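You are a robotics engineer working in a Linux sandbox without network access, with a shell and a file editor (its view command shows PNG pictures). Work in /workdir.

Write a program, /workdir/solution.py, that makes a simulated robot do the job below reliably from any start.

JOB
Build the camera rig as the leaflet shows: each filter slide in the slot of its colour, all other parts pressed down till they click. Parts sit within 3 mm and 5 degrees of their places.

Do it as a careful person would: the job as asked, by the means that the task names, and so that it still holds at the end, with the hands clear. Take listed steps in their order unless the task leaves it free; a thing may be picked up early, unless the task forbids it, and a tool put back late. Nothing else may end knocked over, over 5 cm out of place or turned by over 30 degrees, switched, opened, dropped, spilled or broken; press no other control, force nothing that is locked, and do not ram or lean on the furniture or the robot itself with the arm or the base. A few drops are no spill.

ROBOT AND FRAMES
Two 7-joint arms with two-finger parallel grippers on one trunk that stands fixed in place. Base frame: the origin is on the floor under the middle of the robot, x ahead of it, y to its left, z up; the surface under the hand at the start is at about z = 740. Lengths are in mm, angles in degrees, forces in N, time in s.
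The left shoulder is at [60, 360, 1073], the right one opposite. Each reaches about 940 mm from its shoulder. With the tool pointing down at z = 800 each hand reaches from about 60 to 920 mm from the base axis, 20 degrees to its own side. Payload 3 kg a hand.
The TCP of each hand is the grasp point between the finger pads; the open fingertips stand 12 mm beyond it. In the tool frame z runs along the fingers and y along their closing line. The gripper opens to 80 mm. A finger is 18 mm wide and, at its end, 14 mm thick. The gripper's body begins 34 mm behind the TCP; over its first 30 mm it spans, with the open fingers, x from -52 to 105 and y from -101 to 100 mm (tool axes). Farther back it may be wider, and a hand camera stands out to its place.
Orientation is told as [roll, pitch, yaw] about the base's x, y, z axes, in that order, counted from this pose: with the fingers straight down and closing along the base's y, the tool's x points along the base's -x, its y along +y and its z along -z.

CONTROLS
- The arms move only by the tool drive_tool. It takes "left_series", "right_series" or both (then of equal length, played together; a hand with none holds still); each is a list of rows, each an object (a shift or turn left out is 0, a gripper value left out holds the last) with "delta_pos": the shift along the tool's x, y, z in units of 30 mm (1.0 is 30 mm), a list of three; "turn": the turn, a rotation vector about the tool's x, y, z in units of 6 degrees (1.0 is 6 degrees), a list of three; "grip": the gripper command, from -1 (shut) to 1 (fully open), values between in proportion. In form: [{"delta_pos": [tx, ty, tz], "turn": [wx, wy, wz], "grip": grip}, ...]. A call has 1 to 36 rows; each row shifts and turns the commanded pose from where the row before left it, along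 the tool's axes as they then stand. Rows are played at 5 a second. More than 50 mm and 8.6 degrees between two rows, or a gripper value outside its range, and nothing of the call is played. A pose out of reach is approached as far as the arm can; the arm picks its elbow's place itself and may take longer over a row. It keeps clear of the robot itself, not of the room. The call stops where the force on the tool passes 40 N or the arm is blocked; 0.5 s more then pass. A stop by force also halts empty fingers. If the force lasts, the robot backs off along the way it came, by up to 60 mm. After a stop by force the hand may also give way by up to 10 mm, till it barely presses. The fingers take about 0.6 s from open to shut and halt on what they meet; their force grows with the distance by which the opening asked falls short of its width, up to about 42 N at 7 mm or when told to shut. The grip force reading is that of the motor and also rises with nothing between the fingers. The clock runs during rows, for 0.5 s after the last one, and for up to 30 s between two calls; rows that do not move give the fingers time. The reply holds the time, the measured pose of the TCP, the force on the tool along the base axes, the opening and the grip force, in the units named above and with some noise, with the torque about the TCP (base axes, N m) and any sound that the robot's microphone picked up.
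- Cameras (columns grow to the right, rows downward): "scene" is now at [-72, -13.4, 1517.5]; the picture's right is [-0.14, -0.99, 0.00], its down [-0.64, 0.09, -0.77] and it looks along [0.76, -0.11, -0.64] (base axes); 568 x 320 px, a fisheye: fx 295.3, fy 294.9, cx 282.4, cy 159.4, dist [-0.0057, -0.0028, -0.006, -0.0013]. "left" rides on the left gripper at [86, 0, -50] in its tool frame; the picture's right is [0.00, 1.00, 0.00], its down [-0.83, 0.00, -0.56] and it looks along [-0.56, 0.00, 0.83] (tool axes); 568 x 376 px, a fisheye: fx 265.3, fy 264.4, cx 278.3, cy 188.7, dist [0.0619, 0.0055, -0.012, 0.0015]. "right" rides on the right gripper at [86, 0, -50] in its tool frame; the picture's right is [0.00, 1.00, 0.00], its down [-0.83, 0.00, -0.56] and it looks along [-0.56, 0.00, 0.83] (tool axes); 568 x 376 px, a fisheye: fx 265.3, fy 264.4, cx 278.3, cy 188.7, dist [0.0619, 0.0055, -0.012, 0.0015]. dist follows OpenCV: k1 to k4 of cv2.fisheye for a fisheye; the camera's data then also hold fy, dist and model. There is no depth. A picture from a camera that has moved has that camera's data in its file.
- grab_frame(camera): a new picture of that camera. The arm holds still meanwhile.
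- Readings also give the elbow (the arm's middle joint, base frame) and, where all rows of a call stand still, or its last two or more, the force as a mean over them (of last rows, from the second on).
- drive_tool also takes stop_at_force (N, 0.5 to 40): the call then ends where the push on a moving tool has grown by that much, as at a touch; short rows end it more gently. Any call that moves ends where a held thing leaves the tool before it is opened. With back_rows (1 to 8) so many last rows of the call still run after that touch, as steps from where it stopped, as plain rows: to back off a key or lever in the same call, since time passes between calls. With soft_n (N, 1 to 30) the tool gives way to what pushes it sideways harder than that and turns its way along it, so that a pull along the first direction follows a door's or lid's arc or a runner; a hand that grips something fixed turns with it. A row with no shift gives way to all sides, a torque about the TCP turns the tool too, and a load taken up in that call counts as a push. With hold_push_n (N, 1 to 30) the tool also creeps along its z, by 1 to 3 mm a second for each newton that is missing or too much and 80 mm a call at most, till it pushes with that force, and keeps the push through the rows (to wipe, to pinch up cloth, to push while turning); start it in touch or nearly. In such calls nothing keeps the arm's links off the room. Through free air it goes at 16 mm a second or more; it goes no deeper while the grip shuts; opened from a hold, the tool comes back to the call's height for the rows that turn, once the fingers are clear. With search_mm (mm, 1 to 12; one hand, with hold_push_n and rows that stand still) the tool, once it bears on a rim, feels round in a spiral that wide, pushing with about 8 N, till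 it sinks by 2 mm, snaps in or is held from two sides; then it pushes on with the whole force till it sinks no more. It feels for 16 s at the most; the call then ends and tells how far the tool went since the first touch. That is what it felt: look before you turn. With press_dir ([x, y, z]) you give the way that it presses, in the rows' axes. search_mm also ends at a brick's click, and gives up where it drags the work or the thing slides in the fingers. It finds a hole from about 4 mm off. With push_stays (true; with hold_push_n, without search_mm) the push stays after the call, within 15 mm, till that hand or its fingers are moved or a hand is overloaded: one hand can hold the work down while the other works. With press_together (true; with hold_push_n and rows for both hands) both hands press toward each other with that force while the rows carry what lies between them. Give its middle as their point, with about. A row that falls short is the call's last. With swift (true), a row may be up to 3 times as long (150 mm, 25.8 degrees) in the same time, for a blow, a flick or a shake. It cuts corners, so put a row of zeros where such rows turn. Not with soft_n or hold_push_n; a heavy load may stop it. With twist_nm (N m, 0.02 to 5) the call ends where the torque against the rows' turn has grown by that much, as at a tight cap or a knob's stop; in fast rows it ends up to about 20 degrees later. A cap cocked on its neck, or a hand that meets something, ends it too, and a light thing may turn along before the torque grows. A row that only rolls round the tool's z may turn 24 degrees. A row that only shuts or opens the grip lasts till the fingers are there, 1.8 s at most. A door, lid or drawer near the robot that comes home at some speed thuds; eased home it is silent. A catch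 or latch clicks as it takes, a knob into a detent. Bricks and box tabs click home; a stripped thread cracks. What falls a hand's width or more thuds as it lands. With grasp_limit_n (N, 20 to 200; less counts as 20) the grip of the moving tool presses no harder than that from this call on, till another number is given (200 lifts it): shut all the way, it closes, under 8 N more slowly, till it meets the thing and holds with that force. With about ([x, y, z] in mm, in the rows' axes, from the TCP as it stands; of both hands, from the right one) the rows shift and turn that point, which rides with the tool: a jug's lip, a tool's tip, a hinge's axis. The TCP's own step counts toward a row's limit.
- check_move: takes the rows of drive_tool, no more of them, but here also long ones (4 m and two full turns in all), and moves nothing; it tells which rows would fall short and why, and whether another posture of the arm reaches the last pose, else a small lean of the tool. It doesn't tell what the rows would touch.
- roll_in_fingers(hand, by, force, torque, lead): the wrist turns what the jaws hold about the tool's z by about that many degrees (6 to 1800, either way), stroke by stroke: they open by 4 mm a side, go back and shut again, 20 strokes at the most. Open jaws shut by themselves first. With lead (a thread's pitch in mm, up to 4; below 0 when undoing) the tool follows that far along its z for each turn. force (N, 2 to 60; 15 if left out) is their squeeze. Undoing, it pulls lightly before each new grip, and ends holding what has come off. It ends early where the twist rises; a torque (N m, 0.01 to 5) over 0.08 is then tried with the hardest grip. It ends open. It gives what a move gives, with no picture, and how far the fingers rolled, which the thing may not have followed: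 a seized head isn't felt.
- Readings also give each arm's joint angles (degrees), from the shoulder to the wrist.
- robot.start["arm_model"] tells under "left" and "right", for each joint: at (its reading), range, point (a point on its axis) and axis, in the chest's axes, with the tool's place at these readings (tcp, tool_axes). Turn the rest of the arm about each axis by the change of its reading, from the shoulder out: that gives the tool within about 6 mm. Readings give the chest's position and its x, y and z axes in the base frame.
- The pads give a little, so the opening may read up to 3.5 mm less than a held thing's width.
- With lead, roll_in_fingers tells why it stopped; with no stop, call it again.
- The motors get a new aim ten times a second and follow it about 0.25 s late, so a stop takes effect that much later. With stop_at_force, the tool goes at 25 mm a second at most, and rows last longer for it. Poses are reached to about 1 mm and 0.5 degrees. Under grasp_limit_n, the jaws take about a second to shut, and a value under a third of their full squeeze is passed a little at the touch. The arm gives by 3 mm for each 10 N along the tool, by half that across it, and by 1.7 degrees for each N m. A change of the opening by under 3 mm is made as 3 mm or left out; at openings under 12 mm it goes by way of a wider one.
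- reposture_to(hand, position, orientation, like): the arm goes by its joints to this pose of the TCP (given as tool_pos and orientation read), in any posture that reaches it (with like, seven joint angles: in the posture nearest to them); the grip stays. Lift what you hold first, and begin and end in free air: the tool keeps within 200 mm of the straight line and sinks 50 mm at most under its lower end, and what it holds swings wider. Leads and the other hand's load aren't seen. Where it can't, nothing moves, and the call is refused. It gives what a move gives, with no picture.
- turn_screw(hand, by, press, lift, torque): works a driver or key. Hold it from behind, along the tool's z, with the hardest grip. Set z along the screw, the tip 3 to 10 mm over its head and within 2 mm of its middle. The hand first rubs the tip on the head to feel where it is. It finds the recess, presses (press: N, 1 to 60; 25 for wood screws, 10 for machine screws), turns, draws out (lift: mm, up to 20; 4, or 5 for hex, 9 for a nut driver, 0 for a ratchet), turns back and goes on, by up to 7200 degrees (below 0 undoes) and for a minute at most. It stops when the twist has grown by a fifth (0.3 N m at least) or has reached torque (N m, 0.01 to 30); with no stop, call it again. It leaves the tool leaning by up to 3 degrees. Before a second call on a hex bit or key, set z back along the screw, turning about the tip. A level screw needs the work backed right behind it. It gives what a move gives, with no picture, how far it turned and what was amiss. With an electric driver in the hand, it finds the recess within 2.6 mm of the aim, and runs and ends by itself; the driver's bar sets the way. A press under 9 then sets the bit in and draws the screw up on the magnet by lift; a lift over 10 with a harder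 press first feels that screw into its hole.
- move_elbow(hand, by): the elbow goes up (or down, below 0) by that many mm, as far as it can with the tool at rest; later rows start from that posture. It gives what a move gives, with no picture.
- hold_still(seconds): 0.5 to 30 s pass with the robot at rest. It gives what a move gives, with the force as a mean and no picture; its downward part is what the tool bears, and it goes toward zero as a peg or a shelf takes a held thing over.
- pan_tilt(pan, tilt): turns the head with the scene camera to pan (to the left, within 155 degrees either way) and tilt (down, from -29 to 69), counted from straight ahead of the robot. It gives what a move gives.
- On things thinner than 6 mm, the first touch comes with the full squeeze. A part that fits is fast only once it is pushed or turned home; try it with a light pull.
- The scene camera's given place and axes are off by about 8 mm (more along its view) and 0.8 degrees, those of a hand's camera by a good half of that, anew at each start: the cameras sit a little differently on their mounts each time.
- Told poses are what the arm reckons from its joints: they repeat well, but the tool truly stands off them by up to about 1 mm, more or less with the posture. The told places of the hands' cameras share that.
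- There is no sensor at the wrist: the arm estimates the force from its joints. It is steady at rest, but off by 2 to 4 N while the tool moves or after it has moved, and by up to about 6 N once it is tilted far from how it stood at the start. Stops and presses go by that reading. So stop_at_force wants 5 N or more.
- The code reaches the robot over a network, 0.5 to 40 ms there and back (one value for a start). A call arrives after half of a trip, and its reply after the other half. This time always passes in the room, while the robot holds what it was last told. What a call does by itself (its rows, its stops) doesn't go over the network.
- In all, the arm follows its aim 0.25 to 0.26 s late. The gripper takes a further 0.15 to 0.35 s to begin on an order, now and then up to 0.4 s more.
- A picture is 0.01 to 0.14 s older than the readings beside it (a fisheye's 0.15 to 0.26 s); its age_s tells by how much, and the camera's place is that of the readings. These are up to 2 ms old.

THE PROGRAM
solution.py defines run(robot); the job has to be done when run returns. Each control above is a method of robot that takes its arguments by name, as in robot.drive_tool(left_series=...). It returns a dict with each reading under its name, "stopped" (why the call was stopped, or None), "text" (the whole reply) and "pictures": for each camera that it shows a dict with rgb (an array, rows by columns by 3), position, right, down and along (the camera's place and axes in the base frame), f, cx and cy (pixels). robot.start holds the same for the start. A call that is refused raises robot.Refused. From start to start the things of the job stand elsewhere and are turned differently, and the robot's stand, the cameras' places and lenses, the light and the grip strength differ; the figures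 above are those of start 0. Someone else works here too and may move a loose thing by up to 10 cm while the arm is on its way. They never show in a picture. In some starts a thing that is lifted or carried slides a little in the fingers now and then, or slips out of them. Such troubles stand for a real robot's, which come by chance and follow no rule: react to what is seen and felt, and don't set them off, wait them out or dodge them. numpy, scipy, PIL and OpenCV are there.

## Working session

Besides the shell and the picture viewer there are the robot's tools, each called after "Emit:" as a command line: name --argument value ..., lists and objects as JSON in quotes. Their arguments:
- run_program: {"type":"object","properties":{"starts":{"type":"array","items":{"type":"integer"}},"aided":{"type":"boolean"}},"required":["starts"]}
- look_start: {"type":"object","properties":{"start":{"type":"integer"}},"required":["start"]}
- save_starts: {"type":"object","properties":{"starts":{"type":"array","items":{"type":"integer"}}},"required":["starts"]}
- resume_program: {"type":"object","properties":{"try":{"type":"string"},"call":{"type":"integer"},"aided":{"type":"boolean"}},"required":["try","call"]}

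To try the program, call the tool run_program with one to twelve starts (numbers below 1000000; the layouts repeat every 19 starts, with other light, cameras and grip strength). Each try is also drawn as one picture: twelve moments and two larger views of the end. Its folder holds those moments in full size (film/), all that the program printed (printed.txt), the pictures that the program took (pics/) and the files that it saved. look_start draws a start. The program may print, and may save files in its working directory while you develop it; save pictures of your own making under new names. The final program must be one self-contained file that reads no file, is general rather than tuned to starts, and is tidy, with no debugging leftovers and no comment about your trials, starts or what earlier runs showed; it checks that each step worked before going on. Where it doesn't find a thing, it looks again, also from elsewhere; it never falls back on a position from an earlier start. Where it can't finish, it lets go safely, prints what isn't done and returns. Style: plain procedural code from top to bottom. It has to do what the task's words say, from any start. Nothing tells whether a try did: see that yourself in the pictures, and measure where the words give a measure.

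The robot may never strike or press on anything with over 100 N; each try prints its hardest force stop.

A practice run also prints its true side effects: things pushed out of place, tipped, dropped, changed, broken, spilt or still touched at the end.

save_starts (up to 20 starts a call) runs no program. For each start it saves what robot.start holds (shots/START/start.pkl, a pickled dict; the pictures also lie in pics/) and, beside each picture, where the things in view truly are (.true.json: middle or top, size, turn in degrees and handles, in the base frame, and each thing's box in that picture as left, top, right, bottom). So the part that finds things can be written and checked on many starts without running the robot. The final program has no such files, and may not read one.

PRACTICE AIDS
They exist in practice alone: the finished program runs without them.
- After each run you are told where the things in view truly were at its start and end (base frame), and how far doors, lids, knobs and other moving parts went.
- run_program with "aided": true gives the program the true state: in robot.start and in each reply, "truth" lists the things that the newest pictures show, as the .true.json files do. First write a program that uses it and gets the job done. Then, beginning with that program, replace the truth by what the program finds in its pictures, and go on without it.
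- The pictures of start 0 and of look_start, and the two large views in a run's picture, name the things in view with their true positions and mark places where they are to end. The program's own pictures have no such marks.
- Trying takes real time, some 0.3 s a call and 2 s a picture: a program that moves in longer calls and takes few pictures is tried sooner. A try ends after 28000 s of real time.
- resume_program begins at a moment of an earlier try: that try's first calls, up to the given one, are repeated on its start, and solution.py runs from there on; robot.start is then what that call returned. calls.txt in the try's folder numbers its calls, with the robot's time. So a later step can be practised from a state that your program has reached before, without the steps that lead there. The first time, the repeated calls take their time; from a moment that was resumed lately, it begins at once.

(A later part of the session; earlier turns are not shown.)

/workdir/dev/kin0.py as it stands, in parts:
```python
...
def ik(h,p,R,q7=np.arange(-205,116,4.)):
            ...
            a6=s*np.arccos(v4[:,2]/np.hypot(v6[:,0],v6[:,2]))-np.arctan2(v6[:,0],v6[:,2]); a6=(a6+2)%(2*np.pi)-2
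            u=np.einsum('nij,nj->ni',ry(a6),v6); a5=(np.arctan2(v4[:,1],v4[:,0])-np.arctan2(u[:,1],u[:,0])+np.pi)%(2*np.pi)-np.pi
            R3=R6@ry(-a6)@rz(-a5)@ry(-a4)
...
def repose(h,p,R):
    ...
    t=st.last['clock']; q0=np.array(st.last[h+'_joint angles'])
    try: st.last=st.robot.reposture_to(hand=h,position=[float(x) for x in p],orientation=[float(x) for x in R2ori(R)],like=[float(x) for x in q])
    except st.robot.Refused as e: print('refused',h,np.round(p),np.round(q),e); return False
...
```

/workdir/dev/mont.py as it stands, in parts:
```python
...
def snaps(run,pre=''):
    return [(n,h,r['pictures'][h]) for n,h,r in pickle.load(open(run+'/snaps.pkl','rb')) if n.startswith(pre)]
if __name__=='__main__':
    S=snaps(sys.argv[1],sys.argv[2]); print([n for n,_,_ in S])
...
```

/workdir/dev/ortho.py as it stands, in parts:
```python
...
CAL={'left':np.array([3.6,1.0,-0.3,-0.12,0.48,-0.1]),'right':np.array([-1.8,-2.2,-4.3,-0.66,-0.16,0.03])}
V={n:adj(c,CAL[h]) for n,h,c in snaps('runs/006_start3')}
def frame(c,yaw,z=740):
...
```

View /workdir/dev/a.png

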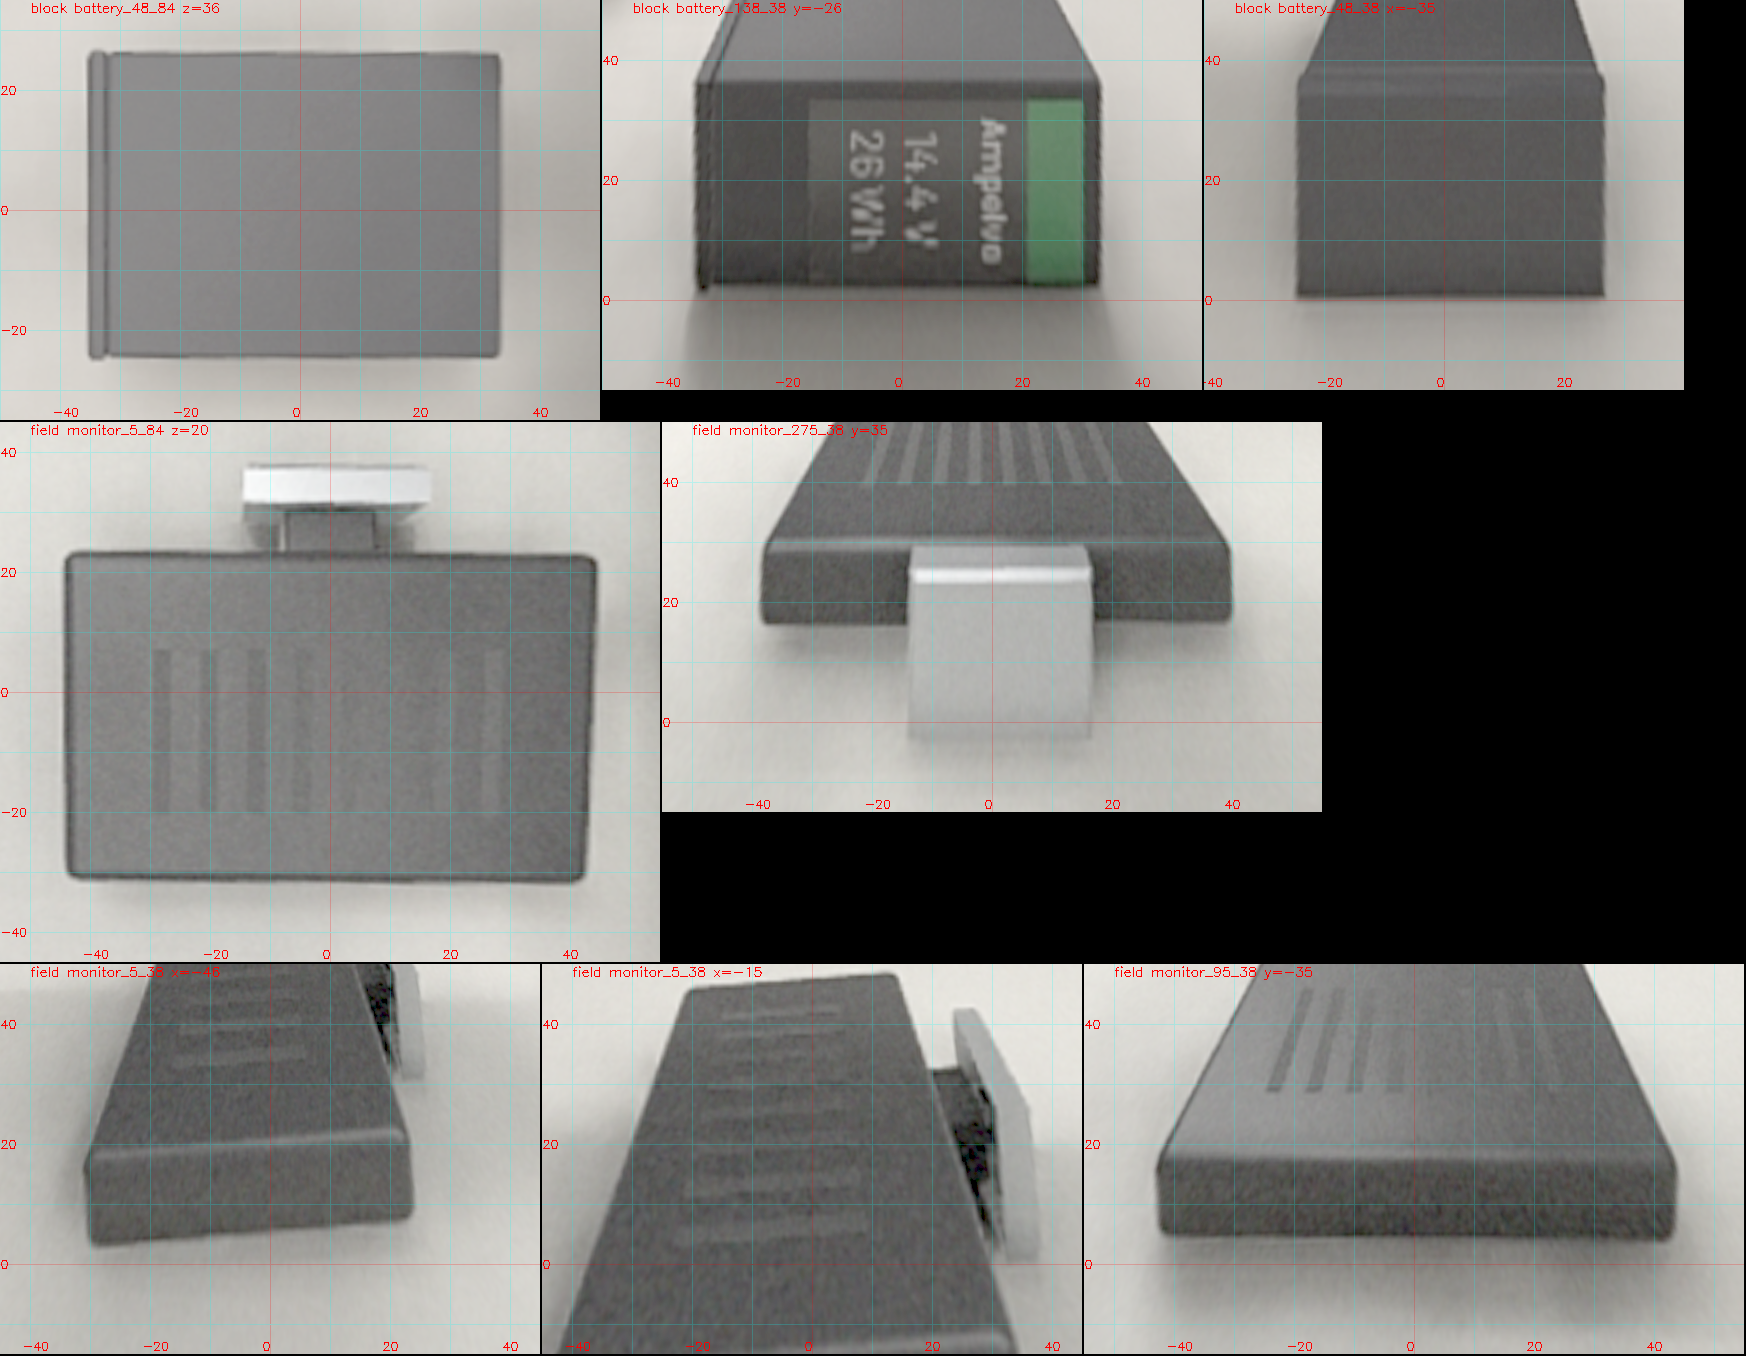

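View /workdir/dev/b.png

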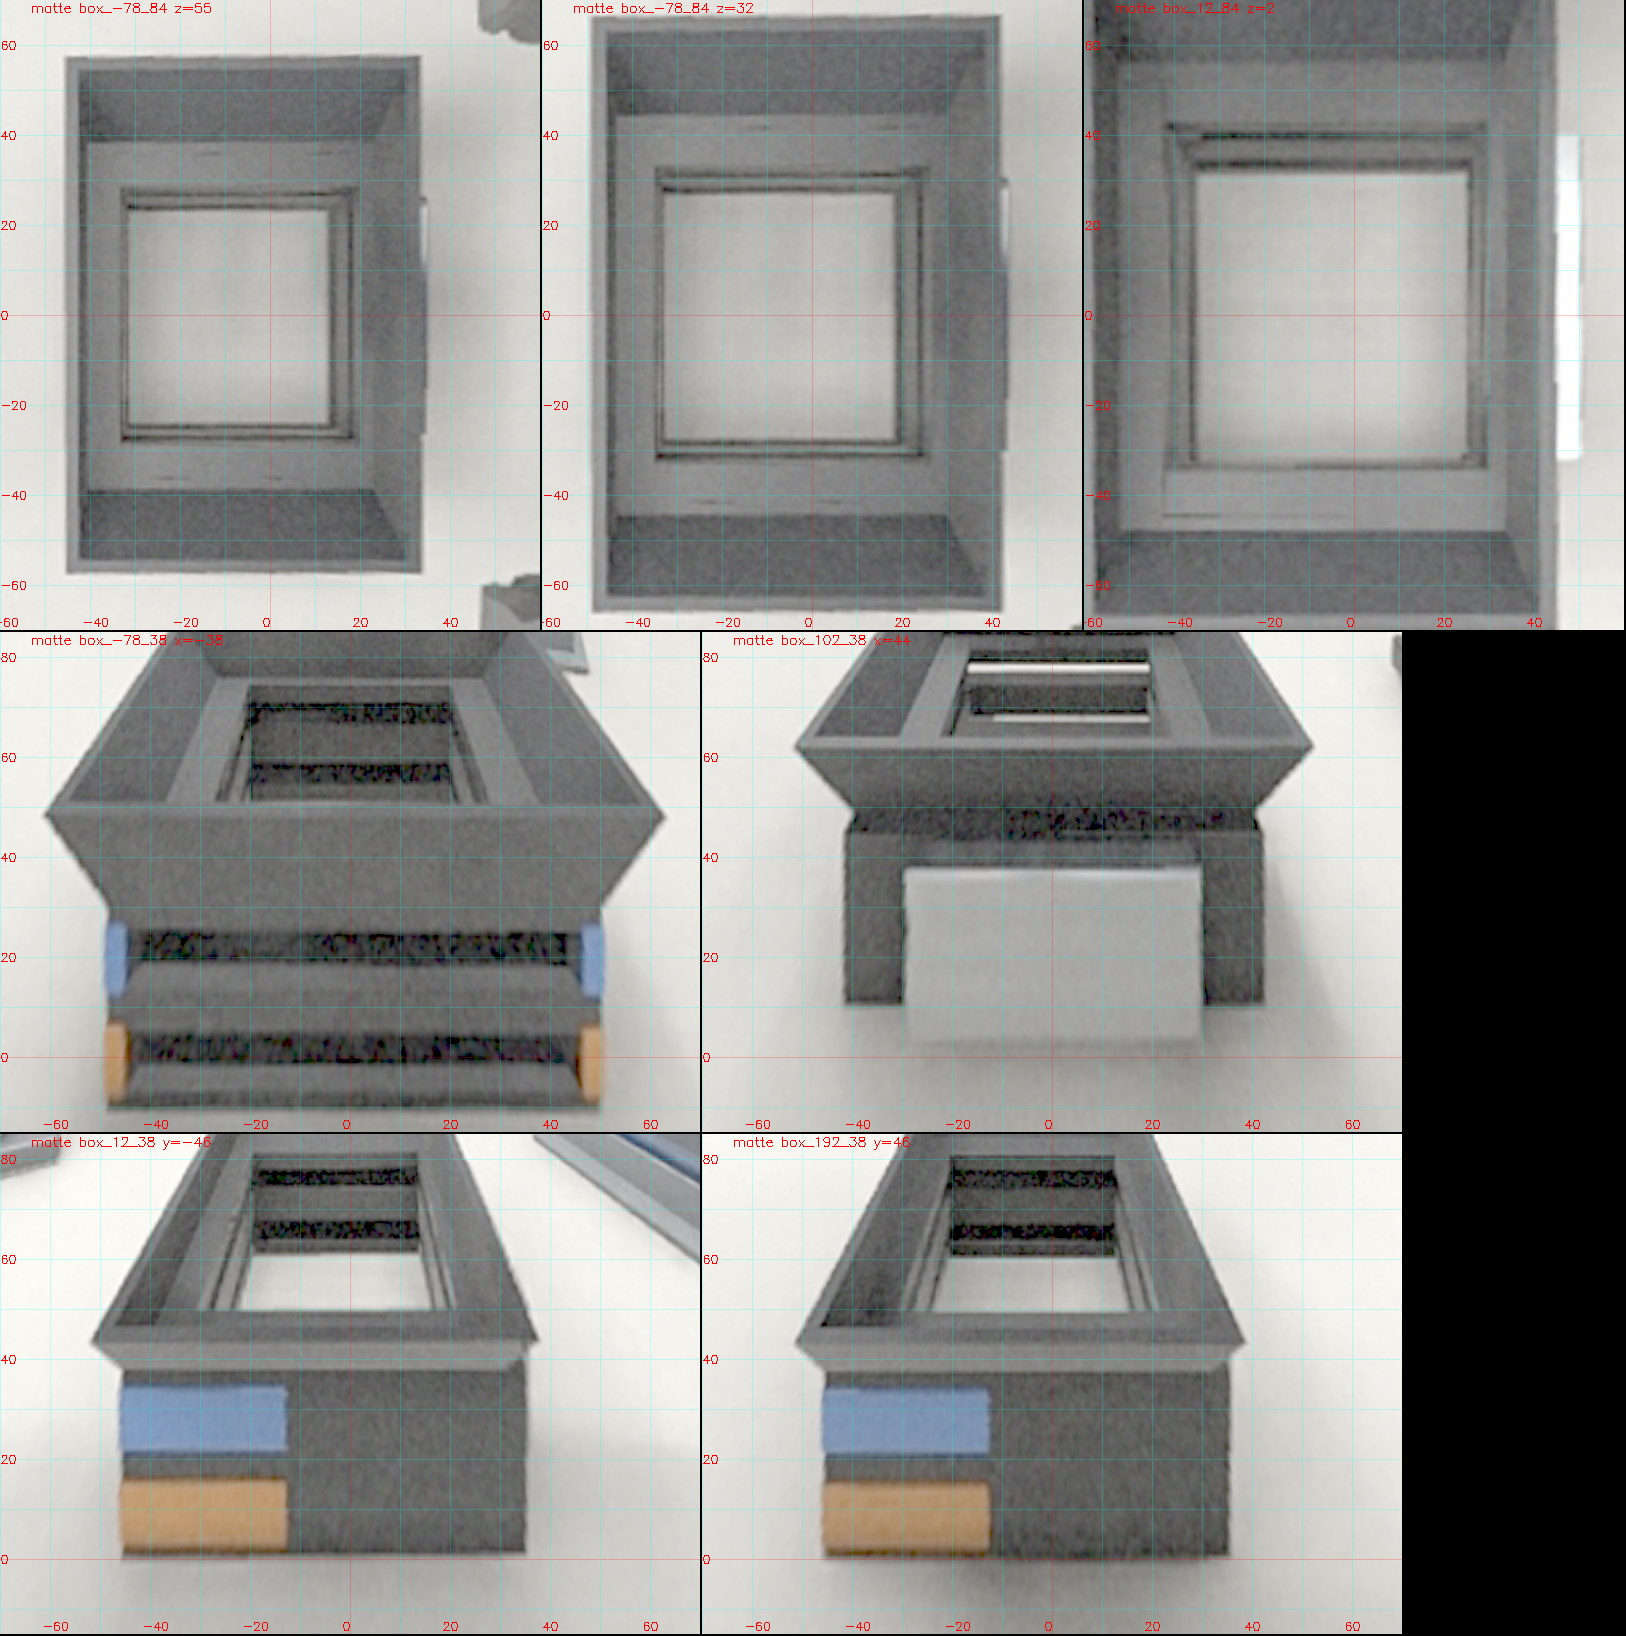

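View /workdir/dev/c.png

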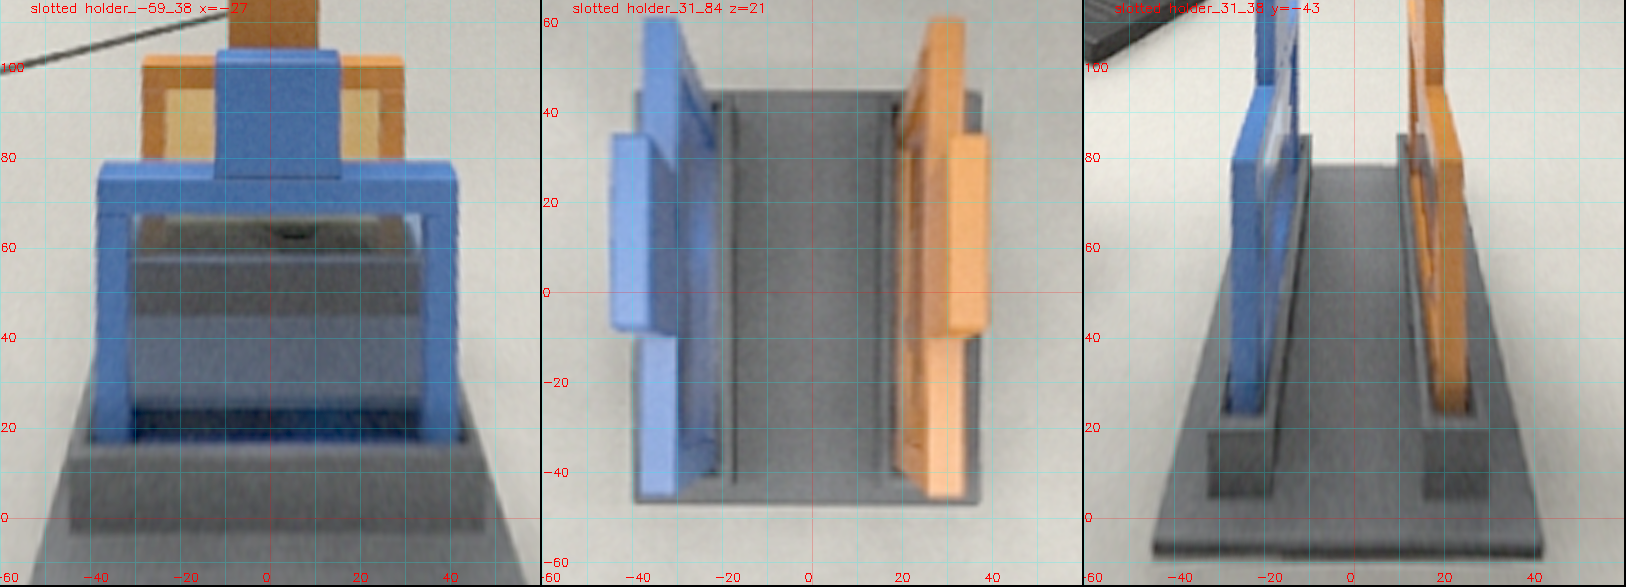

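```bash
cd /workdir; mkdir -p src; cat > src/a_head.py <<'E'
"""Builds the camera rig of the leaflet with two arms.

Every thing is a small solid model that is found in the hand cameras' pictures and fitted to
their edges. A part is picked up, passed to the other hand where it has to be turned, measured
in the fingers, set into its socket and pressed home. Lengths are in mm, angles in degrees.
"""
import itertools
from types import SimpleNamespace as Record

import cv2
import numpy as np
from scipy import ndimage
from scipy.spatial import ConvexHull
from scipy.spatial.transform import Rotation

X, Y, Z = np.eye(3)
HANDS = ("left", "right")
OTHER = {"left": "right", "right": "left"}
RANDOM = np.random.default_rng(0)


# ---------------------------------------------------------------- poses

def unit(v):
    v = np.asarray(v, float)
    return v / np.maximum(np.linalg.norm(v, axis=-1, keepdims=True), 1e-9)


def turn(vector):
    """Rotation matrix of a rotation vector."""
    return Rotation.from_rotvec(vector, degrees=True).as_matrix()


def turn_of(rotation):
    return Rotation.from_matrix(rotation).as_rotvec(degrees=True)


def pose(position=(0, 0, 0), rotation=np.eye(3)):
    position, rotation = np.asarray(position, float), np.asarray(rotation, float)
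    out = np.zeros(np.broadcast_shapes(position.shape[:-1], rotation.shape[:-2]) + (4, 4))
    out[..., :3, :3], out[..., :3, 3], out[..., 3, 3] = rotation, position, 1
    return out


def inverse(frame):
    return np.linalg.inv(frame)


def carry(frame, points):
    """Points given in a frame, told in that frame's parent."""
    return points @ frame[:3, :3].T + frame[:3, 3]


def nudge(frame, step, pivot):
    """The frame shifted by step[:3] and turned by step[3:] about the pivot."""
    return pose(pivot + step[:3], turn(step[3:])) @ pose(-pivot) @ frame


def apart(a, b, point=np.zeros(3)):
    """Distance at a point and angle between two poses of one thing."""
    return (np.linalg.norm(carry(a, point) - carry(b, point)),
            np.linalg.norm(turn_of(a[:3, :3].T @ b[:3, :3])))


E
cat > src/b_solids.py <<'E'
# ---------------------------------------------------------------- solid models

# Colours are relative to the table's.
BLACK, GREY, SILVER, PAPER = (.17,) * 3, (.32, .33, .35), (.75,) * 3, (1.0,) * 3
RED, GREEN, WOOD = (.75, .15, .14), (.15, .5, .24), (.58, .33, .2)
ORANGE, BLUE, NAVY = (.85, .42, .15), (.15, .32, .7), (.1, .13, .22)


def loft(near, far, colour, radius=0.0):
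    """The convex solid between two polygons, its edges rounded by the radius."""
    near, far, n = np.array(near, float), np.array(far, float), len(near)
    corners = np.vstack([near, far])
    normals = np.vstack([np.cross(np.roll(near, -1, 0) - near, far - near),
                         np.cross(near[1] - near[0], near[2] - near[1]),
                         np.cross(far[1] - far[0], far[2] - far[1])])
    anchors = np.vstack([near, near[:1], far[:1]])
    normals = unit(normals) * np.sign(((anchors - corners.mean(0)) * normals).sum(1))[:, None]
    edges = []
    for i in range(n):
        j = (i + 1) % n
        edges += [(i, j, i, n), (n + i, n + j, i, n + 1), (j, n + j, i, j)]
    return Record(corners=corners, normals=normals, offsets=(normals * anchors).sum(1),
                  edges=edges, colour=colour, radius=radius)


def box(x0, x1, half, z0, z1, colour, radius=0.0, y=0.0):
    """A box that reaches by half to either side of y."""
    outline = [(x0, y - half), (x1, y - half), (x1, y + half), (x0, y + half)]
    return [loft([(*p, z0) for p in outline], [(*p, z1) for p in outline], colour, radius)]


def rim(x0, x1, half, z0, z1, wall, colour):
    """Four walls round a pocket."""
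    return (box(x0, x0 + wall, half, z0, z1, colour) + box(x1 - wall, x1, half, z0, z1, colour)
            + box(x0 + wall, x1 - wall, wall / 2, z0, z1, colour, y=half - wall / 2)
            + box(x0 + wall, x1 - wall, wall / 2, z0, z1, colour, y=wall / 2 - half))


def window(x0, x1, half, z0, z1, side, low, high, colour):
    """An upright frame with bars of these widths."""
    return (box(x0, x1, half, z0, z0 + low, colour) + box(x0, x1, half, z1 - high, z1, colour)
            + box(x0, x1, side / 2, z0 + low, z1 - high, colour, y=half - side / 2)
            + box(x0, x1, side / 2, z0 + low, z1 - high, colour, y=side / 2 - half))


def rod(axis, start, end, middle, size, colour, sides=12, radius=0.0):
    """A round bar along an axis; middle holds its two other coordinates."""
    angles = np.arange(sides) * 2 * np.pi / sides
    ring = middle + size * 2 / (1 + np.cos(np.pi / sides)) * np.c_[np.cos(angles), np.sin(angles)]
    return [loft(np.insert(ring, axis, start, 1), np.insert(ring, axis, end, 1), colour, radius)]


def hood(x0, x1, back, front, wall, colour):
    """Four flaring walls between two rectangles, each given as (half, bottom, top)."""
    def outline(x, half, z0, z1, inset):
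        half, z0, z1 = half - inset, z0 + inset, z1 - inset
        return np.array([(x, -half, z0), (x, half, z0), (x, half, z1), (x, -half, z1)])

    ends = [(outline(x, *size, 0), outline(x, *size, wall)) for x, size in ((x0, back), (x1, front))]
    return [loft(*[[out[i - 1], out[i], inn[i], inn[i - 1]] for out, inn in ends], colour)
            for i in range(4)]


def gap(model, points):
    """Distance (a lower bound, negative inside) from points to each solid of a model."""
    return np.maximum.reduceat(points @ model.normals.T - model.offsets, model.first, axis=-1)


def model_of(solids, spacing=3.0):
    """The solids' planes, with sample points along their edges and over their skin."""
    counts = [len(s.normals) for s in solids]
    corners = np.vstack([s.corners for s in solids])
    middle = (corners.min(0) + corners.max(0)) / 2
    model = Record(
        solids=solids, corners=corners, middle=middle, size=np.linalg.norm(corners - middle, axis=1).max(),
        normals=np.vstack([s.normals for s in solids]), offsets=np.hstack([s.offsets for s in solids]),
        first=np.cumsum([0] + counts[:-1]), colours=np.repeat([s.colour for s in solids], counts, axis=0))
    rows, skin = [], [corners]
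    for index, solid in enumerate(solids):
        for i, j, one, two in solid.edges:
            a, b = solid.corners[i], solid.corners[j]
            length = np.linalg.norm(b - a)
            free = length - 2 * min(solid.radius + 0.5, length / 2)
            n = max(1, round(free / spacing))
            for share in 0.5 + (np.arange(n) - (n - 1) / 2) * free / n / length if length > 1 else ():
                rows.append([*(a + (b - a) * share), *(b - a) / length, *solid.normals[one],
                             *solid.normals[two], solid.radius, index])
        low, high = solid.corners.min(0), solid.corners.max(0)
        axes = [np.linspace(l, h, int((h - l) / spacing / 2.5) + 2) for l, h in zip(low, high)]
        grid = np.stack(np.meshgrid(*axes), -1).reshape(-1, 3)
        depth = (grid @ solid.normals.T - solid.offsets).max(1)
        skin.append(grid[(depth < 0.01) & (depth > -spacing)])
    rows = np.array(rows)
    edge, model.along, model.sides = rows[:, :3], rows[:, 3:6], rows[:, 6:12].reshape(-1, 2, 3)
    model.radius, model.owner = rows[:, 12:13], rows[:, 13].astype(int)
    one, two = model.sides[:, 0], model.sides[:, 1]
    cosine = (one * two).sum(1, keepdims=True)
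    model.core = edge - model.radius * (one + two) / (1 + cosine)
    probes = np.stack([edge + 0.05 * a - 0.3 * unit(b - cosine * a) for a, b in ((one, two), (two, one))], 1)
    model.buried = gap(model, probes).min(-1) < 0
    skin = np.vstack(skin + [edge])
    model.skin = skin[np.unique(np.round(skin / spacing / 1.5), axis=0, return_index=True)[1]]
    return model


def cast(model, frame, origin, rays, skip=None):
    """Depth and colour where rays first meet a placed model; skip names a solid for each ray."""
    depth, colour = np.full(len(rays), np.inf), np.zeros((len(rays), 3))
    origin, local = carry(inverse(frame), origin), rays @ frame[:3, :3]
    ahead = local @ (model.middle - origin)
    near = np.flatnonzero((np.sum((model.middle - origin) ** 2) - ahead ** 2 < model.size ** 2)
                          & (ahead > -model.size))
    if len(near):
        slope = (model.normals @ local[near].T + 1e-9).astype(np.float32)
        reach = (model.offsets - model.normals @ origin).astype(np.float32)[:, None] / slope
        entries, exits = np.where(slope < 0, reach, -np.inf), np.where(slope < 0, np.inf, reach)
        entry = np.maximum.reduceat(entries, model.first)
        entry[(entry > np.minimum.reduceat(exits, model.first)) | (entry < 0)] = np.inf
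        if skip is not None:
            entry[skip[near], np.arange(len(near))] = np.inf
        depth[near] = first = entry.min(0)
        own = np.arange(len(slope))[:, None] >= model.first[entry.argmin(0)]
        face = (own & (entries == first)).argmax(0)
        colour[near] = shade(model.colours[face], model.normals[face] @ frame[2, :3])
    return depth, colour


def shade(colours, upward):
    return colours * (0.76 + 0.24 * upward[:, None])


E
cat > dev/dims.py <<'E'
SRC={
'stand':'''box(-150, 150, ~58, 0, ~12, GREY, ~2) + box(~-60, ~38, ~41, ~14, ~43, GREY, 2)
 + box(~88, ~133, ~41, ~15, ~35, GREY, 1.5) + box(~-128, ~-78, ~41, ~15, ~35, GREY, 1.5)
 + rim(~-56, ~34, ~26.5, ~43, ~47, ~3, SILVER) + rim(~89, ~132, ~34, ~35, ~39, ~3, SILVER)
 + rim(~-124.5, ~-82, ~29, ~35, ~49, ~3, BLACK)
 + sum((rod(0, ~-147, ~147, (s * ~30, ~25), ~7.5, SILVER) for s in (1, -1)), [])
 + rod(1, ~-50, -41, (~-104, ~25), ~7, RED) + rod(1, ~-50, -41, (~111, ~25), ~7, RED)
 + [loft(*[[(~50, -10, z), (~74, 0, z), (~50, 10, z)] for z in (12, 12.2)], SILVER)]''',
'camera':'''box(-40, 40, ~22, ~0, ~8, SILVER) + box(~-49, ~39, ~28, ~8, ~70, GREY, ~3)
 + rim(~-37, ~27, ~17.5, ~70, ~76, ~3, SILVER) + rod(0, 39, ~44, (0, 39), ~23, SILVER, 20)
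 + rod(0, 44, ~56, (0, 39), ~23, BLACK, 20) + rod(0, 56, ~101, (0, 39), ~25, BLACK, 20, 2)
 + box(~-13, ~30, 28.1, ~29, ~48.5, BLACK) + rod(1, -28.1, 28.1, (~-30, ~41.5), ~6.3, RED)''',
'battery':'''box(-18, 18, ~26, 0, ~3, BLACK) + box(-17.5, 17.5, ~25.5, 3, ~70, BLACK, ~1)
 + box(-15.5, 15.5, 25.6, ~56, ~66, GREEN)''',
'handle':'''box(-28, 28, ~14, ~0, ~6, SILVER) + box(~4, ~24, ~10, 6, 25, BLACK, 1) + box(~4, ~43, ~16, ~25, ~43, BLACK, 1)
 + rim(~3.5, ~43.5, ~17, ~43, ~49, ~3, SILVER) + box(~-50, 4, ~11, ~26, ~42, WOOD, ~4)''',
'monitor':'''box(-16, 16, ~13, ~0, ~6, SILVER) + box(-8, 8, ~6, 6, 14, BLACK) + box(~-46, ~46, ~8, ~14, ~71, BLACK, ~2)''',
'matte':'''box(~-18, ~18, ~31, ~0, ~8, SILVER) + box(~-18.5, ~18.5, ~46, ~8, 14, BLACK)
 + window(~-18.5, ~-15.5, 46, 14, ~89, ~14, ~5, ~10, BLACK) + window(~-4, ~4, 46, 14, ~89, ~14, ~5, ~10, BLACK) + window(~15.5, ~18.5, 46, 14, ~89, ~14, ~5, ~10, BLACK)
 + hood(18.5, ~36.5, (~46, ~9, ~89), (~58, ~9, ~89), ~2.5, BLACK)
 + sum((box(-18.5, 18.5, 2, 14, 89, BLACK, y=s * ~44) + box(~-17, ~-3, 2.3, ~57, ~90, ORANGE, y=s * ~44.2) + box(~3, ~17, 2.3, ~57, ~90, BLUE, y=s * ~44.2) for s in (1, -1)), [])''',
'blue':'''window(-3, 3, ~40, 0, ~71, ~8, ~8, ~8, BLUE) + box(-3, 3, ~14, 71, ~98, BLUE)''',
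'orange':'''window(-3, 3, ~40, 0, ~71, ~8, ~8, ~8, ORANGE) + box(-3, 3, ~14, 71, ~98, ORANGE)''',
'holder':'''box(-42, 42, ~50, 0, ~5, GREY) + rim(~-31, ~-17, ~45, 5, ~21, ~3, GREY) + rim(~17, ~31, ~45, 5, ~21, ~3, GREY)''',
}
E
cat > src/d_vision.py <<'E'
# ---------------------------------------------------------------- pictures

def project(view, points):
    """Pixels of points in a fisheye view."""
    local = (points - view.frame[:3, 3]) @ view.frame[:3, :3]
    side = np.hypot(local[..., 0], local[..., 1]) + 1e-9
    angle = np.arctan2(side, local[..., 2])
    bent = angle * np.polyval(view.bend, np.minimum(angle, 1.3) ** 2)
    return local[..., :2] * (bent / side)[..., None] * view.focal + view.centre


def rays_of(view, pixels):
    flat = (pixels - view.centre) / view.focal
    angle = bent = np.linalg.norm(flat, axis=-1, keepdims=True) + 1e-9
    for _ in range(5):
        angle = bent / np.polyval(view.bend, angle ** 2)
    return np.concatenate([flat / bent * np.sin(angle), np.cos(angle)], -1) @ view.frame[:3, :3].T


def sample(image, pixels):
    """Values of an image at a two-dimensional array of pixels; zero outside it."""
    return cv2.remap(image, pixels.astype(np.float32), None, cv2.INTER_LINEAR)


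def view_of(picture):
    """A picture with its camera's pose, scaled so that the lit table is about 1 in each colour."""
    rgb = np.asarray(picture["rgb"], np.float32)
    axes = np.array([picture["right"], picture["down"], picture["along"]]).T
    view = Record(told=pose(picture["position"], Rotation.from_matrix(axes).as_matrix()),
                  focal=np.array([picture["f"], picture["fy"]]), centre=np.array([picture["cx"], picture["cy"]]),
                  bend=np.r_[picture["dist"][::-1], 1])
    view.frame = view.told
    rows, columns = np.indices(rgb.shape[:2])
    view.valid = (np.hypot(columns - view.centre[0], rows - view.centre[1]) < 1.08 * view.focal[0]).astype(np.float32)
    view.valid[:2] = view.valid[-2:] = view.valid[:, :2] = view.valid[:, -2:] = 0
    grey = rgb[::4, ::4].min(2)
    bright = (grey >= np.percentile(grey, 70)) & (grey <= np.percentile(grey, 92))
    view.image = rgb / np.maximum(rgb[::4, ::4][bright].mean(0), 30)
    view.smooth = cv2.GaussianBlur(view.image, (0, 0), 0.7)
    return view


def render(scene, origin, rays):
    """Depth and colour along rays into a list of (model, pose); the table's colour where none is met."""
    depth, colour = np.full(len(rays), np.inf), np.ones((len(rays), 3))
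    for model, frame in scene:
        hit, paint = cast(model, frame, origin, rays)
        nearer = hit < depth
        depth[nearer], colour[nearer] = hit[nearer], paint[nearer]
    return depth, colour


def visible_edges(model, frame, view, scene):
    """Points on the edges that the view should show, with the colour step across each."""
    eye, rotation = view.frame[:3, 3], frame[:3, :3]
    sight = unit(model.core - carry(inverse(frame), eye))
    facing = (model.sides * sight[:, None]).sum(2) < 0
    shown = facing & ~model.buried
    kept = np.flatnonzero(shown.any(1))
    first = shown[kept].argmax(1)
    near, far = model.sides[kept, first], model.sides[kept, 1 - first]
    crease, outline = shown[kept].all(1), ~facing[kept].all(1)
    across = unit(np.cross(model.along[kept], sight[kept]))
    across *= np.sign((across * (far - near * (far * near).sum(1, keepdims=True))).sum(1, keepdims=True))
    points = carry(frame, model.core[kept] + model.radius[kept] * np.where(outline[:, None], across, unit(near + far)))
    across, owner = across @ rotation.T, model.owner[kept]
    distance = np.linalg.norm(points - eye, axis=1)
    rays = unit(points + 0.001 * distance[:, None] * across - eye)
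    depth, beyond = cast(model, frame, eye, rays, owner)
    other_depth, other_colour = render(scene + view.hands, eye, rays)
    beyond = np.where((other_depth <= depth)[:, None], other_colour, beyond)
    own = model.colours[model.first[owner]]
    inside = shade(own, near @ rotation[2])
    beyond = np.where(crease[:, None], shade(own, far @ rotation[2]), beyond)
    contrast = np.linalg.norm(beyond - inside, axis=1) / np.linalg.norm(beyond + inside, axis=1)
    pixels = project(view, points)
    tangent = project(view, points + model.along[kept] @ rotation.T) - pixels
    normal = unit(tangent[:, ::-1] * [1, -1])
    normal *= np.sign((normal * (project(view, points + across) - pixels)).sum(1, keepdims=True))
    good = (np.minimum(depth, other_depth) > distance - 1.0) & (contrast > 0.11) & (points[:, 2] > WORLD.table - 3)
    if good.any():
        good &= sample(view.valid, pixels[None])[0] > 0.99
    weight = np.minimum(contrast / 0.45, 1) * np.minimum(np.linalg.norm(tangent, axis=1) / 1.2, 1)
    return Record(index=kept[good], points=points[good], pixels=pixels[good], normal=normal[good],
                  step=unit(beyond - inside)[good], weight=weight[good], contrast=contrast[good])


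def edge_peaks(view, edges, reach):
    """Along each edge's normal, how strongly and exactly where the picture steps as expected."""
    steps = np.arange(-reach - 2, reach + 3)
    profile = sample(view.smooth, edges.pixels[:, None] + steps[:, None] * edges.normal[:, None])
    level = np.linalg.norm(profile[:, 1:-1], axis=2)[:, 1:-1] + 0.25
    slope = ((profile[:, 2:] - profile[:, :-2]) * edges.step[:, None]).sum(2)
    before, here, after = slope[:, :-2], slope[:, 1:-1], slope[:, 2:]
    strength = np.clip(here / level / (0.45 * edges.contrast[:, None]) - 0.2, 0, 1) * (here >= before) * (here > after)
    return strength, steps[2:-2] + np.clip(0.5 * (after - before) / np.maximum(2 * here - before - after, 1e-6), -0.5, 0.5)


def edge_motion(view, edges, pivot):
    """Pixels that each edge moves along its normal for each mm and degree about the pivot."""
    shift = np.stack([((project(view, edges.points + 0.1 * axis) - edges.pixels) * edges.normal).sum(1) / 0.1
                      for axis in (X, Y, Z)], 1)
    return np.hstack([shift, np.radians(np.cross(edges.points - pivot, shift))])


def nearest_peak(strength, place, shift, width):
    """For each edge, the offset to its best peak near the shift and how well that one fits."""
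    offset = place - shift[:, None]
    quality = strength / (1 + (offset / width) ** 2) ** 2
    best = quality.argmax(1)
    rows = np.arange(len(best))
    return offset[rows, best], quality[rows, best]


E
cat > dev/ba.py <<'E'
import sys,re,pickle,time; sys.path.insert(0,'dev')
for f in ('a_head','b_solids','d_vision'): exec(open(f'src/{f}.py').read())
np.set_printoptions(precision=2,suppress=True,linewidth=200)
WORLD=Record(table=740)
from mont import snaps
from dims import SRC
PAT=r'~(-?[\d.]+)'
def build(src,th):
    it=iter(th); return eval('('+re.sub(PAT,lambda m:'(%r)'%float(next(it)),src)+')')
def text(src,th):
    it=iter(th); return re.sub(PAT,lambda m:'~%.1f'%next(it),src)
def overlay(v,edges,q=None,s=3,crop=None):
    im=(255*np.clip(v.image*0.85,0,1)**0.6).astype(np.uint8)
    P=np.vstack([e.pixels for e in edges]); c=(P.min(0)+P.max(0))/2
    if crop is None: crop=max((P.max(0)-P.min(0)).max()+20,60)
    s=560/crop; M=np.array([[s,0,280-s*c[0]],[0,s,280-s*c[1]]])
    im=cv2.warpAffine(im,M,(560,560),flags=cv2.INTER_CUBIC)
    for k,e in enumerate(edges):
        for i,p in enumerate(e.pixels):
            g=1 if q is None else q[k][i]
            cv2.circle(im,tuple(np.round((p@M[:,:2].T+M[:,2])*16).astype(int)),16,(0,255,0) if g>0.4 else (255,0,0),-1,cv2.LINE_AA,4)
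    return im[::-1,::-1]
def ba(items,cal,free_dims=True,iters=(4,3,2,1.5,1,1,0.8,0.8),occl={},vsig=(0.4,0.08)):
    # items: name -> Record(src,th,T,views)
    allv=list({id(v):v for it in items.values() for v in it.views}.values())
    idx={};n=0
    for h in cal: idx[h]=np.arange(n,n+6); n+=6
    for k,it in items.items(): idx[k]=np.arange(n,n+6); n+=6; idx[k,'d']=np.arange(n,n+len(it.th)); n+=len(it.th)
    for v in allv: idx[id(v)]=np.arange(n,n+6); n+=6; v.err=getattr(v,'err',np.zeros(6))
    for width in iters:
        H=np.zeros((n,n)); g=np.zeros(n); stat={}
        for v in allv:
            x=cal[v.cal]+v.err; v.frame=v.told@pose(x[:3],turn(x[3:]))
        for k,it in items.items(): it.m=model_of(build(it.src,it.th))
        for k,it in items.items():
            m=it.m; piv=carry(it.T,m.middle)
            # derivative of sample points: by moving planes
            D=[]
            for j in range(len(it.th)):
                th=it.th.copy(); th[j]+=0.01; S=build(it.src,th)
                N=np.vstack([s.normals for s in S]); O=np.hstack([s.offsets for s in S]); rad=np.array([s.radius for s in S])[m.owner]
                D.append((N,O,rad))
            own=np.repeat(np.arange(len(m.first)),np.diff(np.r_[m.first,len(m.normals)]))
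            F=[np.argmax((m.sides[:,a]@m.normals.T)-10*(own[None]!=m.owner[:,None]),1) for a in (0,1)]
            A=np.linalg.inv(np.stack([m.sides[:,0],m.sides[:,1],m.along],1))
            dc=[]
            for N,O,rad in D:
                rhs=np.stack([O[f]-rad-(N[f]*m.core).sum(1) for f in F]+[0*rad],1)
                dc.append((np.einsum('nij,nj->ni',A,rhs)/0.01,(rad-m.radius[:,0])/0.01))
            R=[];Q=[];it.dbg=[]
            for v in it.views:
                e=visible_edges(m,it.T,v,[(items[o].m,items[o].T) for o in occl.get(k,())])
                if len(e.pixels)<5: continue
                st,pl=edge_peaks(v,e,int(width*2+2)); off,q=nearest_peak(st,pl,np.zeros(len(st)),width)
                J=edge_motion(v,e,piv); Jc=-edge_motion(v,e,v.frame[:3,3]); Jc=np.hstack([Jc[:,:3]@v.frame[:3,:3],Jc[:,3:]@v.frame[:3,:3]])
                sh=J[:,:3]@it.T[:3,:3]; out=unit(carry(inverse(it.T),e.points)-m.core[e.index])
                Jd=np.stack([(sh*(a[e.index]+b[e.index,None]*out)).sum(1) for a,b in dc],1) if len(dc) else np.zeros((len(J),0))
                JJ=np.hstack([J,Jd,Jc,Jc]); ii=np.r_[idx[k],idx[k,'d'],idx[v.cal],idx[id(v)]]; w=q*e.weight
                H[np.ix_(ii,ii)]+=JJ.T@(JJ*w[:,None]); g[ii]+=JJ.T@(w*off)
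                R.append(off[q>0.3]);Q.append((w.sum(),e.weight.sum())); it.dbg.append((v,e,q))
            stat[k]=(round(np.sum(Q,0)[0]/np.sum(Q,0)[1],2).item(),round(np.median(abs(np.hstack(R))),2).item())
        for h in cal: H[idx[h],idx[h]]+=1/np.array([5,5,5,.6,.6,.6])**2; g[idx[h]]-=cal[h]/np.array([5,5,5,.6,.6,.6])**2
        for v in allv:
            p=1/np.repeat(vsig,3)**2*4; H[idx[id(v)],idx[id(v)]]+=p; g[idx[id(v)]]-=p*v.err
        for k,it in items.items():
            H[idx[k],idx[k]]+=0.01; p=1/1.5**2 if free_dims and width<3 else 1e5
            H[idx[k,'d'],idx[k,'d']]+=p; g[idx[k,'d']]-=(it.th-it.th0)*min(p,1/1.5**2)
        x=np.linalg.solve(H,g)
        for h in cal: cal[h]=cal[h]+x[idx[h]]
        for v in allv: v.err=v.err+x[idx[id(v)]]
        for k,it in items.items(): it.T=nudge(it.T,x[idx[k]],carry(it.T,it.m.middle)); it.th=it.th+x[idx[k,'d']]
        print(width,stat)
def item(k,T,views):
    th=np.array([float(a) for a in re.findall(PAT,SRC[k])]); return Record(src=SRC[k],th=th,th0=th.copy(),T=T,views=views)
def sheet(ims,cols,fn):
    ims=list(ims)
    while len(ims)%cols: ims.append(ims[0]*0)
    cv2.imwrite(fn,np.vstack([np.hstack(ims[i:i+cols]) for i in range(0,len(ims),cols)])[:,:,::-1])
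if __name__=='__main__':
    V=[]
    for n,h,c in snaps('runs/006_start3'):
        v=view_of(c); v.name=n; v.cal=h; v.hands=[]; v.valid[255:,:215]=0; v.valid[255:,345:]=0; v.valid[350:]=0; V.append(v)
    cal={'left':np.array([3.6,1.0,-0.3,-0.12,0.48,-0.1]),'right':np.array([-1.8,-2.2,-4.3,-0.66,-0.16,0.03])}
    def at(c,yaw,R,mid): return pose(c,turn(Z*yaw)@R)@pose(-np.array(mid,float))
    vs=lambda p:[v for v in V if v.name.startswith(p)]
    items={'stand':item('stand',at([606,27,740],42,np.eye(3),[0,0,0]),vs('stand')),
     'camera':item('camera',at([523,316,768],54,turn(X*90),[26,0,38.5]),vs('box')),
     'battery':item('battery',at([687,386,758],48,turn(Y*90),[0,0,35]),vs('block')),
     'handle':item('handle',at([675,233,756],-154,turn(-Y*5)@turn(X*90),[-3,0,24.5]),vs('carry')),
     'monitor':item('monitor',at([651,-179,751],5,turn(X*94),[0,0,35.5]),vs('field')),
     'matte':item('matte',at([475,-269,767.5],-78,turn(-Y*90),[9,0,44.5]),vs('matte')),
     'holder':item('holder',at([580,-402,740],-59,np.eye(3),[0,0,0]),vs('slot')),
     'blue':item('blue',at([568,-381,745],-59,np.eye(3),[0,0,0]),vs('slot')),
     'orange':item('orange',at([592,-422,745],-59,np.eye(3),[0,0,0]),vs('slot'))}
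    ba(items,cal,occl={'holder':['blue','orange'],'blue':['holder','orange'],'orange':['holder','blue']},iters=(4,4,3,2,1.5,1,1,1,.8,.8))
    print(cal); print(np.std([v.err for v in V],0))
    for k,it in items.items():
        print(k,carry(it.T,it.m.middle),it.T[2],'low',carry(it.T,it.m.corners)[:,2].min().round(2)); print(text(it.src,it.th))
        sheet([overlay(v,[e],[q]) for v,e,q in it.dbg[:9]],3,f'dev/fit_{k}.png')
    pickle.dump(({k:it.T for k,it in items.items()},cal),open('dev/ba.pkl','wb'))
E
time python3 dev/ba.py
```

```text
4 {'stand': (0.64, 1.31), 'camera': (0.7, 0.87), 'battery': (0.72, 1.14), 'handle': (0.34, 1.77), 'monitor': (0.38, 2.06), 'matte': (0.65, 1.08), 'holder': (0.68, 1.37), 'blue': (0.59, 1.59), 'orange': (0.63, 1.17)}
4 {'stand': (0.74, 0.91), 'camera': (0.75, 0.6), 'battery': (0.82, 0.73), 'handle': (0.5, 1.06), 'monitor': (0.75, 0.84), 'matte': (0.71, 0.94), 'holder': (0.83, 0.47), 'blue': (0.76, 0.6), 'orange': (0.77, 0.48)}
3 {'stand': (0.69, 0.78), 'camera': (0.71, 0.52), 'battery': (0.78, 0.66), 'handle': (0.49, 0.95), 'monitor': (0.77, 0.5), 'matte': (0.67, 0.73), 'holder': (0.82, 0.29), 'blue': (0.72, 0.56), 'orange': (0.74, 0.41)}
2 {'stand': (0.6, 0.6), 'camera': (0.63, 0.45), 'battery': (0.7, 0.59), 'handle': (0.4, 0.82), 'monitor': (0.7, 0.45), 'matte': (0.6, 0.52), 'holder': (0.78, 0.26), 'blue': (0.65, 0.46), 'orange': (0.67, 0.36)}
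1.5 {'stand': (0.68, 0.29), 'camera': (0.67, 0.19), 'battery': (0.81, 0.17), 'handle': (0.54, 0.28), 'monitor': (0.72, 0.25), 'matte': (0.64, 0.2), 'holder': (0.79, 0.17), 'blue': (0.72, 0.19), 'orange': (0.73, 0.16)}
1 {'stand': (0.64, 0.2), 'camera': (0.64, 0.14), 'battery': (0.78, 0.14), 'handle': (0.52, 0.18), 'monitor': (0.65, 0.2), 'matte': (0.62, 0.14), 'holder': (0.75, 0.15), 'blue': (0.67, 0.17), 'orange': (0.69, 0.15)}
1 {'stand': (0.65, 0.19), 'camera': (0.65, 0.13), 'battery': (0.78, 0.13), 'handle': (0.53, 0.17), 'monitor': (0.66, 0.18), 'matte': (0.64, 0.13), 'holder': (0.75, 0.15), 'blue': (0.67, 0.17), 'orange': (0.69, 0.15)}
1 {'stand': (0.65, 0.19), 'camera': (0.65, 0.12), 'battery': (0.78, 0.13), 'handle': (0.55, 0.17), 'monitor': (0.66, 0.16), 'matte': (0.65, 0.12), 'holder': (0.74, 0.15), 'blue': (0.67, 0.17), 'orange': (0.69, 0.15)}
0.8 {'stand': (0.62, 0.17), 'camera': (0.62, 0.11), 'battery': (0.76, 0.12), 'handle': (0.52, 0.16), 'monitor': (0.65, 0.13), 'matte': (0.62, 0.12), 'holder': (0.71, 0.15), 'blue': (0.64, 0.16), 'orange': (0.66, 0.15)}
0.8 {'stand': (0.62, 0.17), 'camera': (0.62, 0.11), 'battery': (0.76, 0.12), 'handle': (0.51, 0.15), 'monitor': (0.64, 0.11), 'matte': (0.63, 0.12), 'holder': (0.71, 0.15), 'blue': (0.64, 0.15), 'orange': (0.66, 0.15)}
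{'left': array([ 3.3 ,  1.2 , -0.88, -0.1 ,  0.57, -0.05]), 'right': array([-2.12, -2.06, -5.61, -0.7 , -0.08,  0.13])}
[0.24 0.18 0.14 0.02 0.03 0.01]
stand [605.03  27.95 765.13] [ -0.     0.     1.   741.45] low 741.17
box(-150, 150, ~58.1, 0, ~13.3, GREY, ~4.2) + box(~-60.1, ~40.0, ~42.0, ~12.9, ~40.7, GREY, 2)
 + box(~89.0, ~132.8, ~42.0, ~13.5, ~33.2, GREY, 1.5) + box(~-126.9, ~-77.3, ~41.9, ~13.4, ~33.4, GREY, 1.5)
 + rim(~-54.2, ~34.0, ~26.1, ~44.2, ~46.8, ~2.4, SILVER) + rim(~91.0, ~133.1, ~34.1, ~36.3, ~39.7, ~2.4, SILVER)
 + rim(~-124.1, ~-80.2, ~29.9, ~33.8, ~47.4, ~3.5, BLACK)
 + sum((rod(0, ~-143.3, ~147.0, (s * ~30.3, ~23.8), ~7.1, SILVER) for s in (1, -1)), [])
 + rod(1, ~-50.8, -41, (~-102.1, ~23.8), ~6.8, RED) + rod(1, ~-50.8, -41, (~112.1, ~23.6), ~6.8, RED)
 + [loft(*[[(~50.0, -10, z), (~74.0, 0, z), (~50.0, 10, z)] for z in (12, 12.2)], SILVER)]
camera [522.53 315.96 768.52] [ -0.     1.     0.   768.53] low 740.39
box(-40, 40, ~22.0, ~-0.3, ~7.0, SILVER) + box(~-50.0, ~39.9, ~27.9, ~7.2, ~70.9, GREY, ~4.1)
 + rim(~-37.2, ~26.9, ~17.5, ~70.8, ~76.1, ~1.8, SILVER) + rod(0, 39, ~44.1, (0, 39), ~25.0, SILVER, 20)
 + rod(0, 44, ~53.9, (0, 39), ~24.5, BLACK, 20) + rod(0, 56, ~100.1, (0, 39), ~25.9, BLACK, 20, 2)
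 + box(~-12.9, ~29.9, 28.1, ~28.6, ~48.4, BLACK) + rod(1, -28.1, 28.1, (~-30.1, ~41.1), ~6.3, RED)
battery [686.03 385.88 758.21] [ -1.    -0.    -0.   758.23] low 740.15
box(-18, 18, ~25.9, 0, ~2.4, BLACK) + box(-17.5, 17.5, ~25.8, 3, ~69.2, BLACK, ~0.1)
 + box(-15.5, 15.5, 25.6, ~56.0, ~66.0, GREEN)
handle [673.76 233.75 756.3 ] [  0.09   1.     0.   756.69] low 739.96
box(-28, 28, ~14.1, ~0.1, ~5.6, SILVER) + box(~4.9, ~25.5, ~10.1, 6, 25, BLACK, 1) + box(~4.3, ~41.7, ~16.8, ~25.9, ~43.7, BLACK, 1)
 + rim(~4.1, ~41.9, ~16.9, ~43.5, ~48.6, ~2.1, SILVER) + box(~-51.9, 4, ~10.9, ~25.7, ~43.4, WOOD, ~4.9)
monitor [ 651.26 -176.99  750.56] [ -0.     1.    -0.07 753.18] low 739.73
box(-16, 16, ~13.0, ~0.5, ~6.3, SILVER) + box(-8, 8, ~5.6, 6, 14, BLACK) + box(~-45.8, ~46.3, ~8.2, ~13.3, ~71.3, BLACK, ~3.5)
matte [ 474.73 -266.63  767.33] [  1.    -0.    -0.   758.53] low 739.67
box(~-17.9, ~17.4, ~30.0, ~0.4, ~6.8, SILVER) + box(~-18.5, ~19.1, ~46.0, ~6.9, 14, BLACK)
 + window(~-18.6, ~-15.0, 46, 14, ~88.9, ~13.6, ~3.4, ~10.9, BLACK) + window(~-6.1, ~4.3, 46, 14, ~89.1, ~14.9, ~5.2, ~8.9, BLACK) + window(~13.8, ~19.1, 46, 14, ~90.2, ~13.9, ~5.0, ~12.2, BLACK)
 + hood(18.5, ~36.4, (~45.2, ~11.9, ~89.3), (~58.2, ~8.8, ~89.0), ~3.0, BLACK)
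 + sum((box(-18.5, 18.5, 2, 14, 89, BLACK, y=s * ~44.3) + box(~-14.9, ~-2.6, 2.3, ~57.0, ~89.2, ORANGE, y=s * ~44.3) + box(~3.7, ~16.3, 2.3, ~56.1, ~89.3, BLUE, y=s * ~44.3) for s in (1, -1)), [])
holder [ 580.06 -400.31  749.72] [  0.    -0.     1.   739.52] low 739.32
box(-42, 42, ~50.0, 0, ~4.1, GREY) + rim(~-31.5, ~-16.8, ~44.6, 5, ~20.4, ~3.3, GREY) + rim(~16.8, ~31.7, ~44.5, 5, ~20.4, ~3.5, GREY)
blue [ 567.78 -379.39  793.79] [  0.    -0.     1.   745.23] low 745.14
window(-3, 3, ~40.0, 0, ~71.3, ~6.4, ~7.1, ~7.5, BLUE) + box(-3, 3, ~13.6, 71, ~97.1, BLUE)
orange [ 592.45 -420.98  793.86] [  0.01  -0.     1.   745.26] low 745.16
window(-3, 3, ~39.9, 0, ~71.3, ~6.5, ~7.0, ~7.5, ORANGE) + box(-3, 3, ~13.7, 71, ~97.2, ORANGE)
real	0m19.912s
user	0m28.232s
sys	0m0.894s
```

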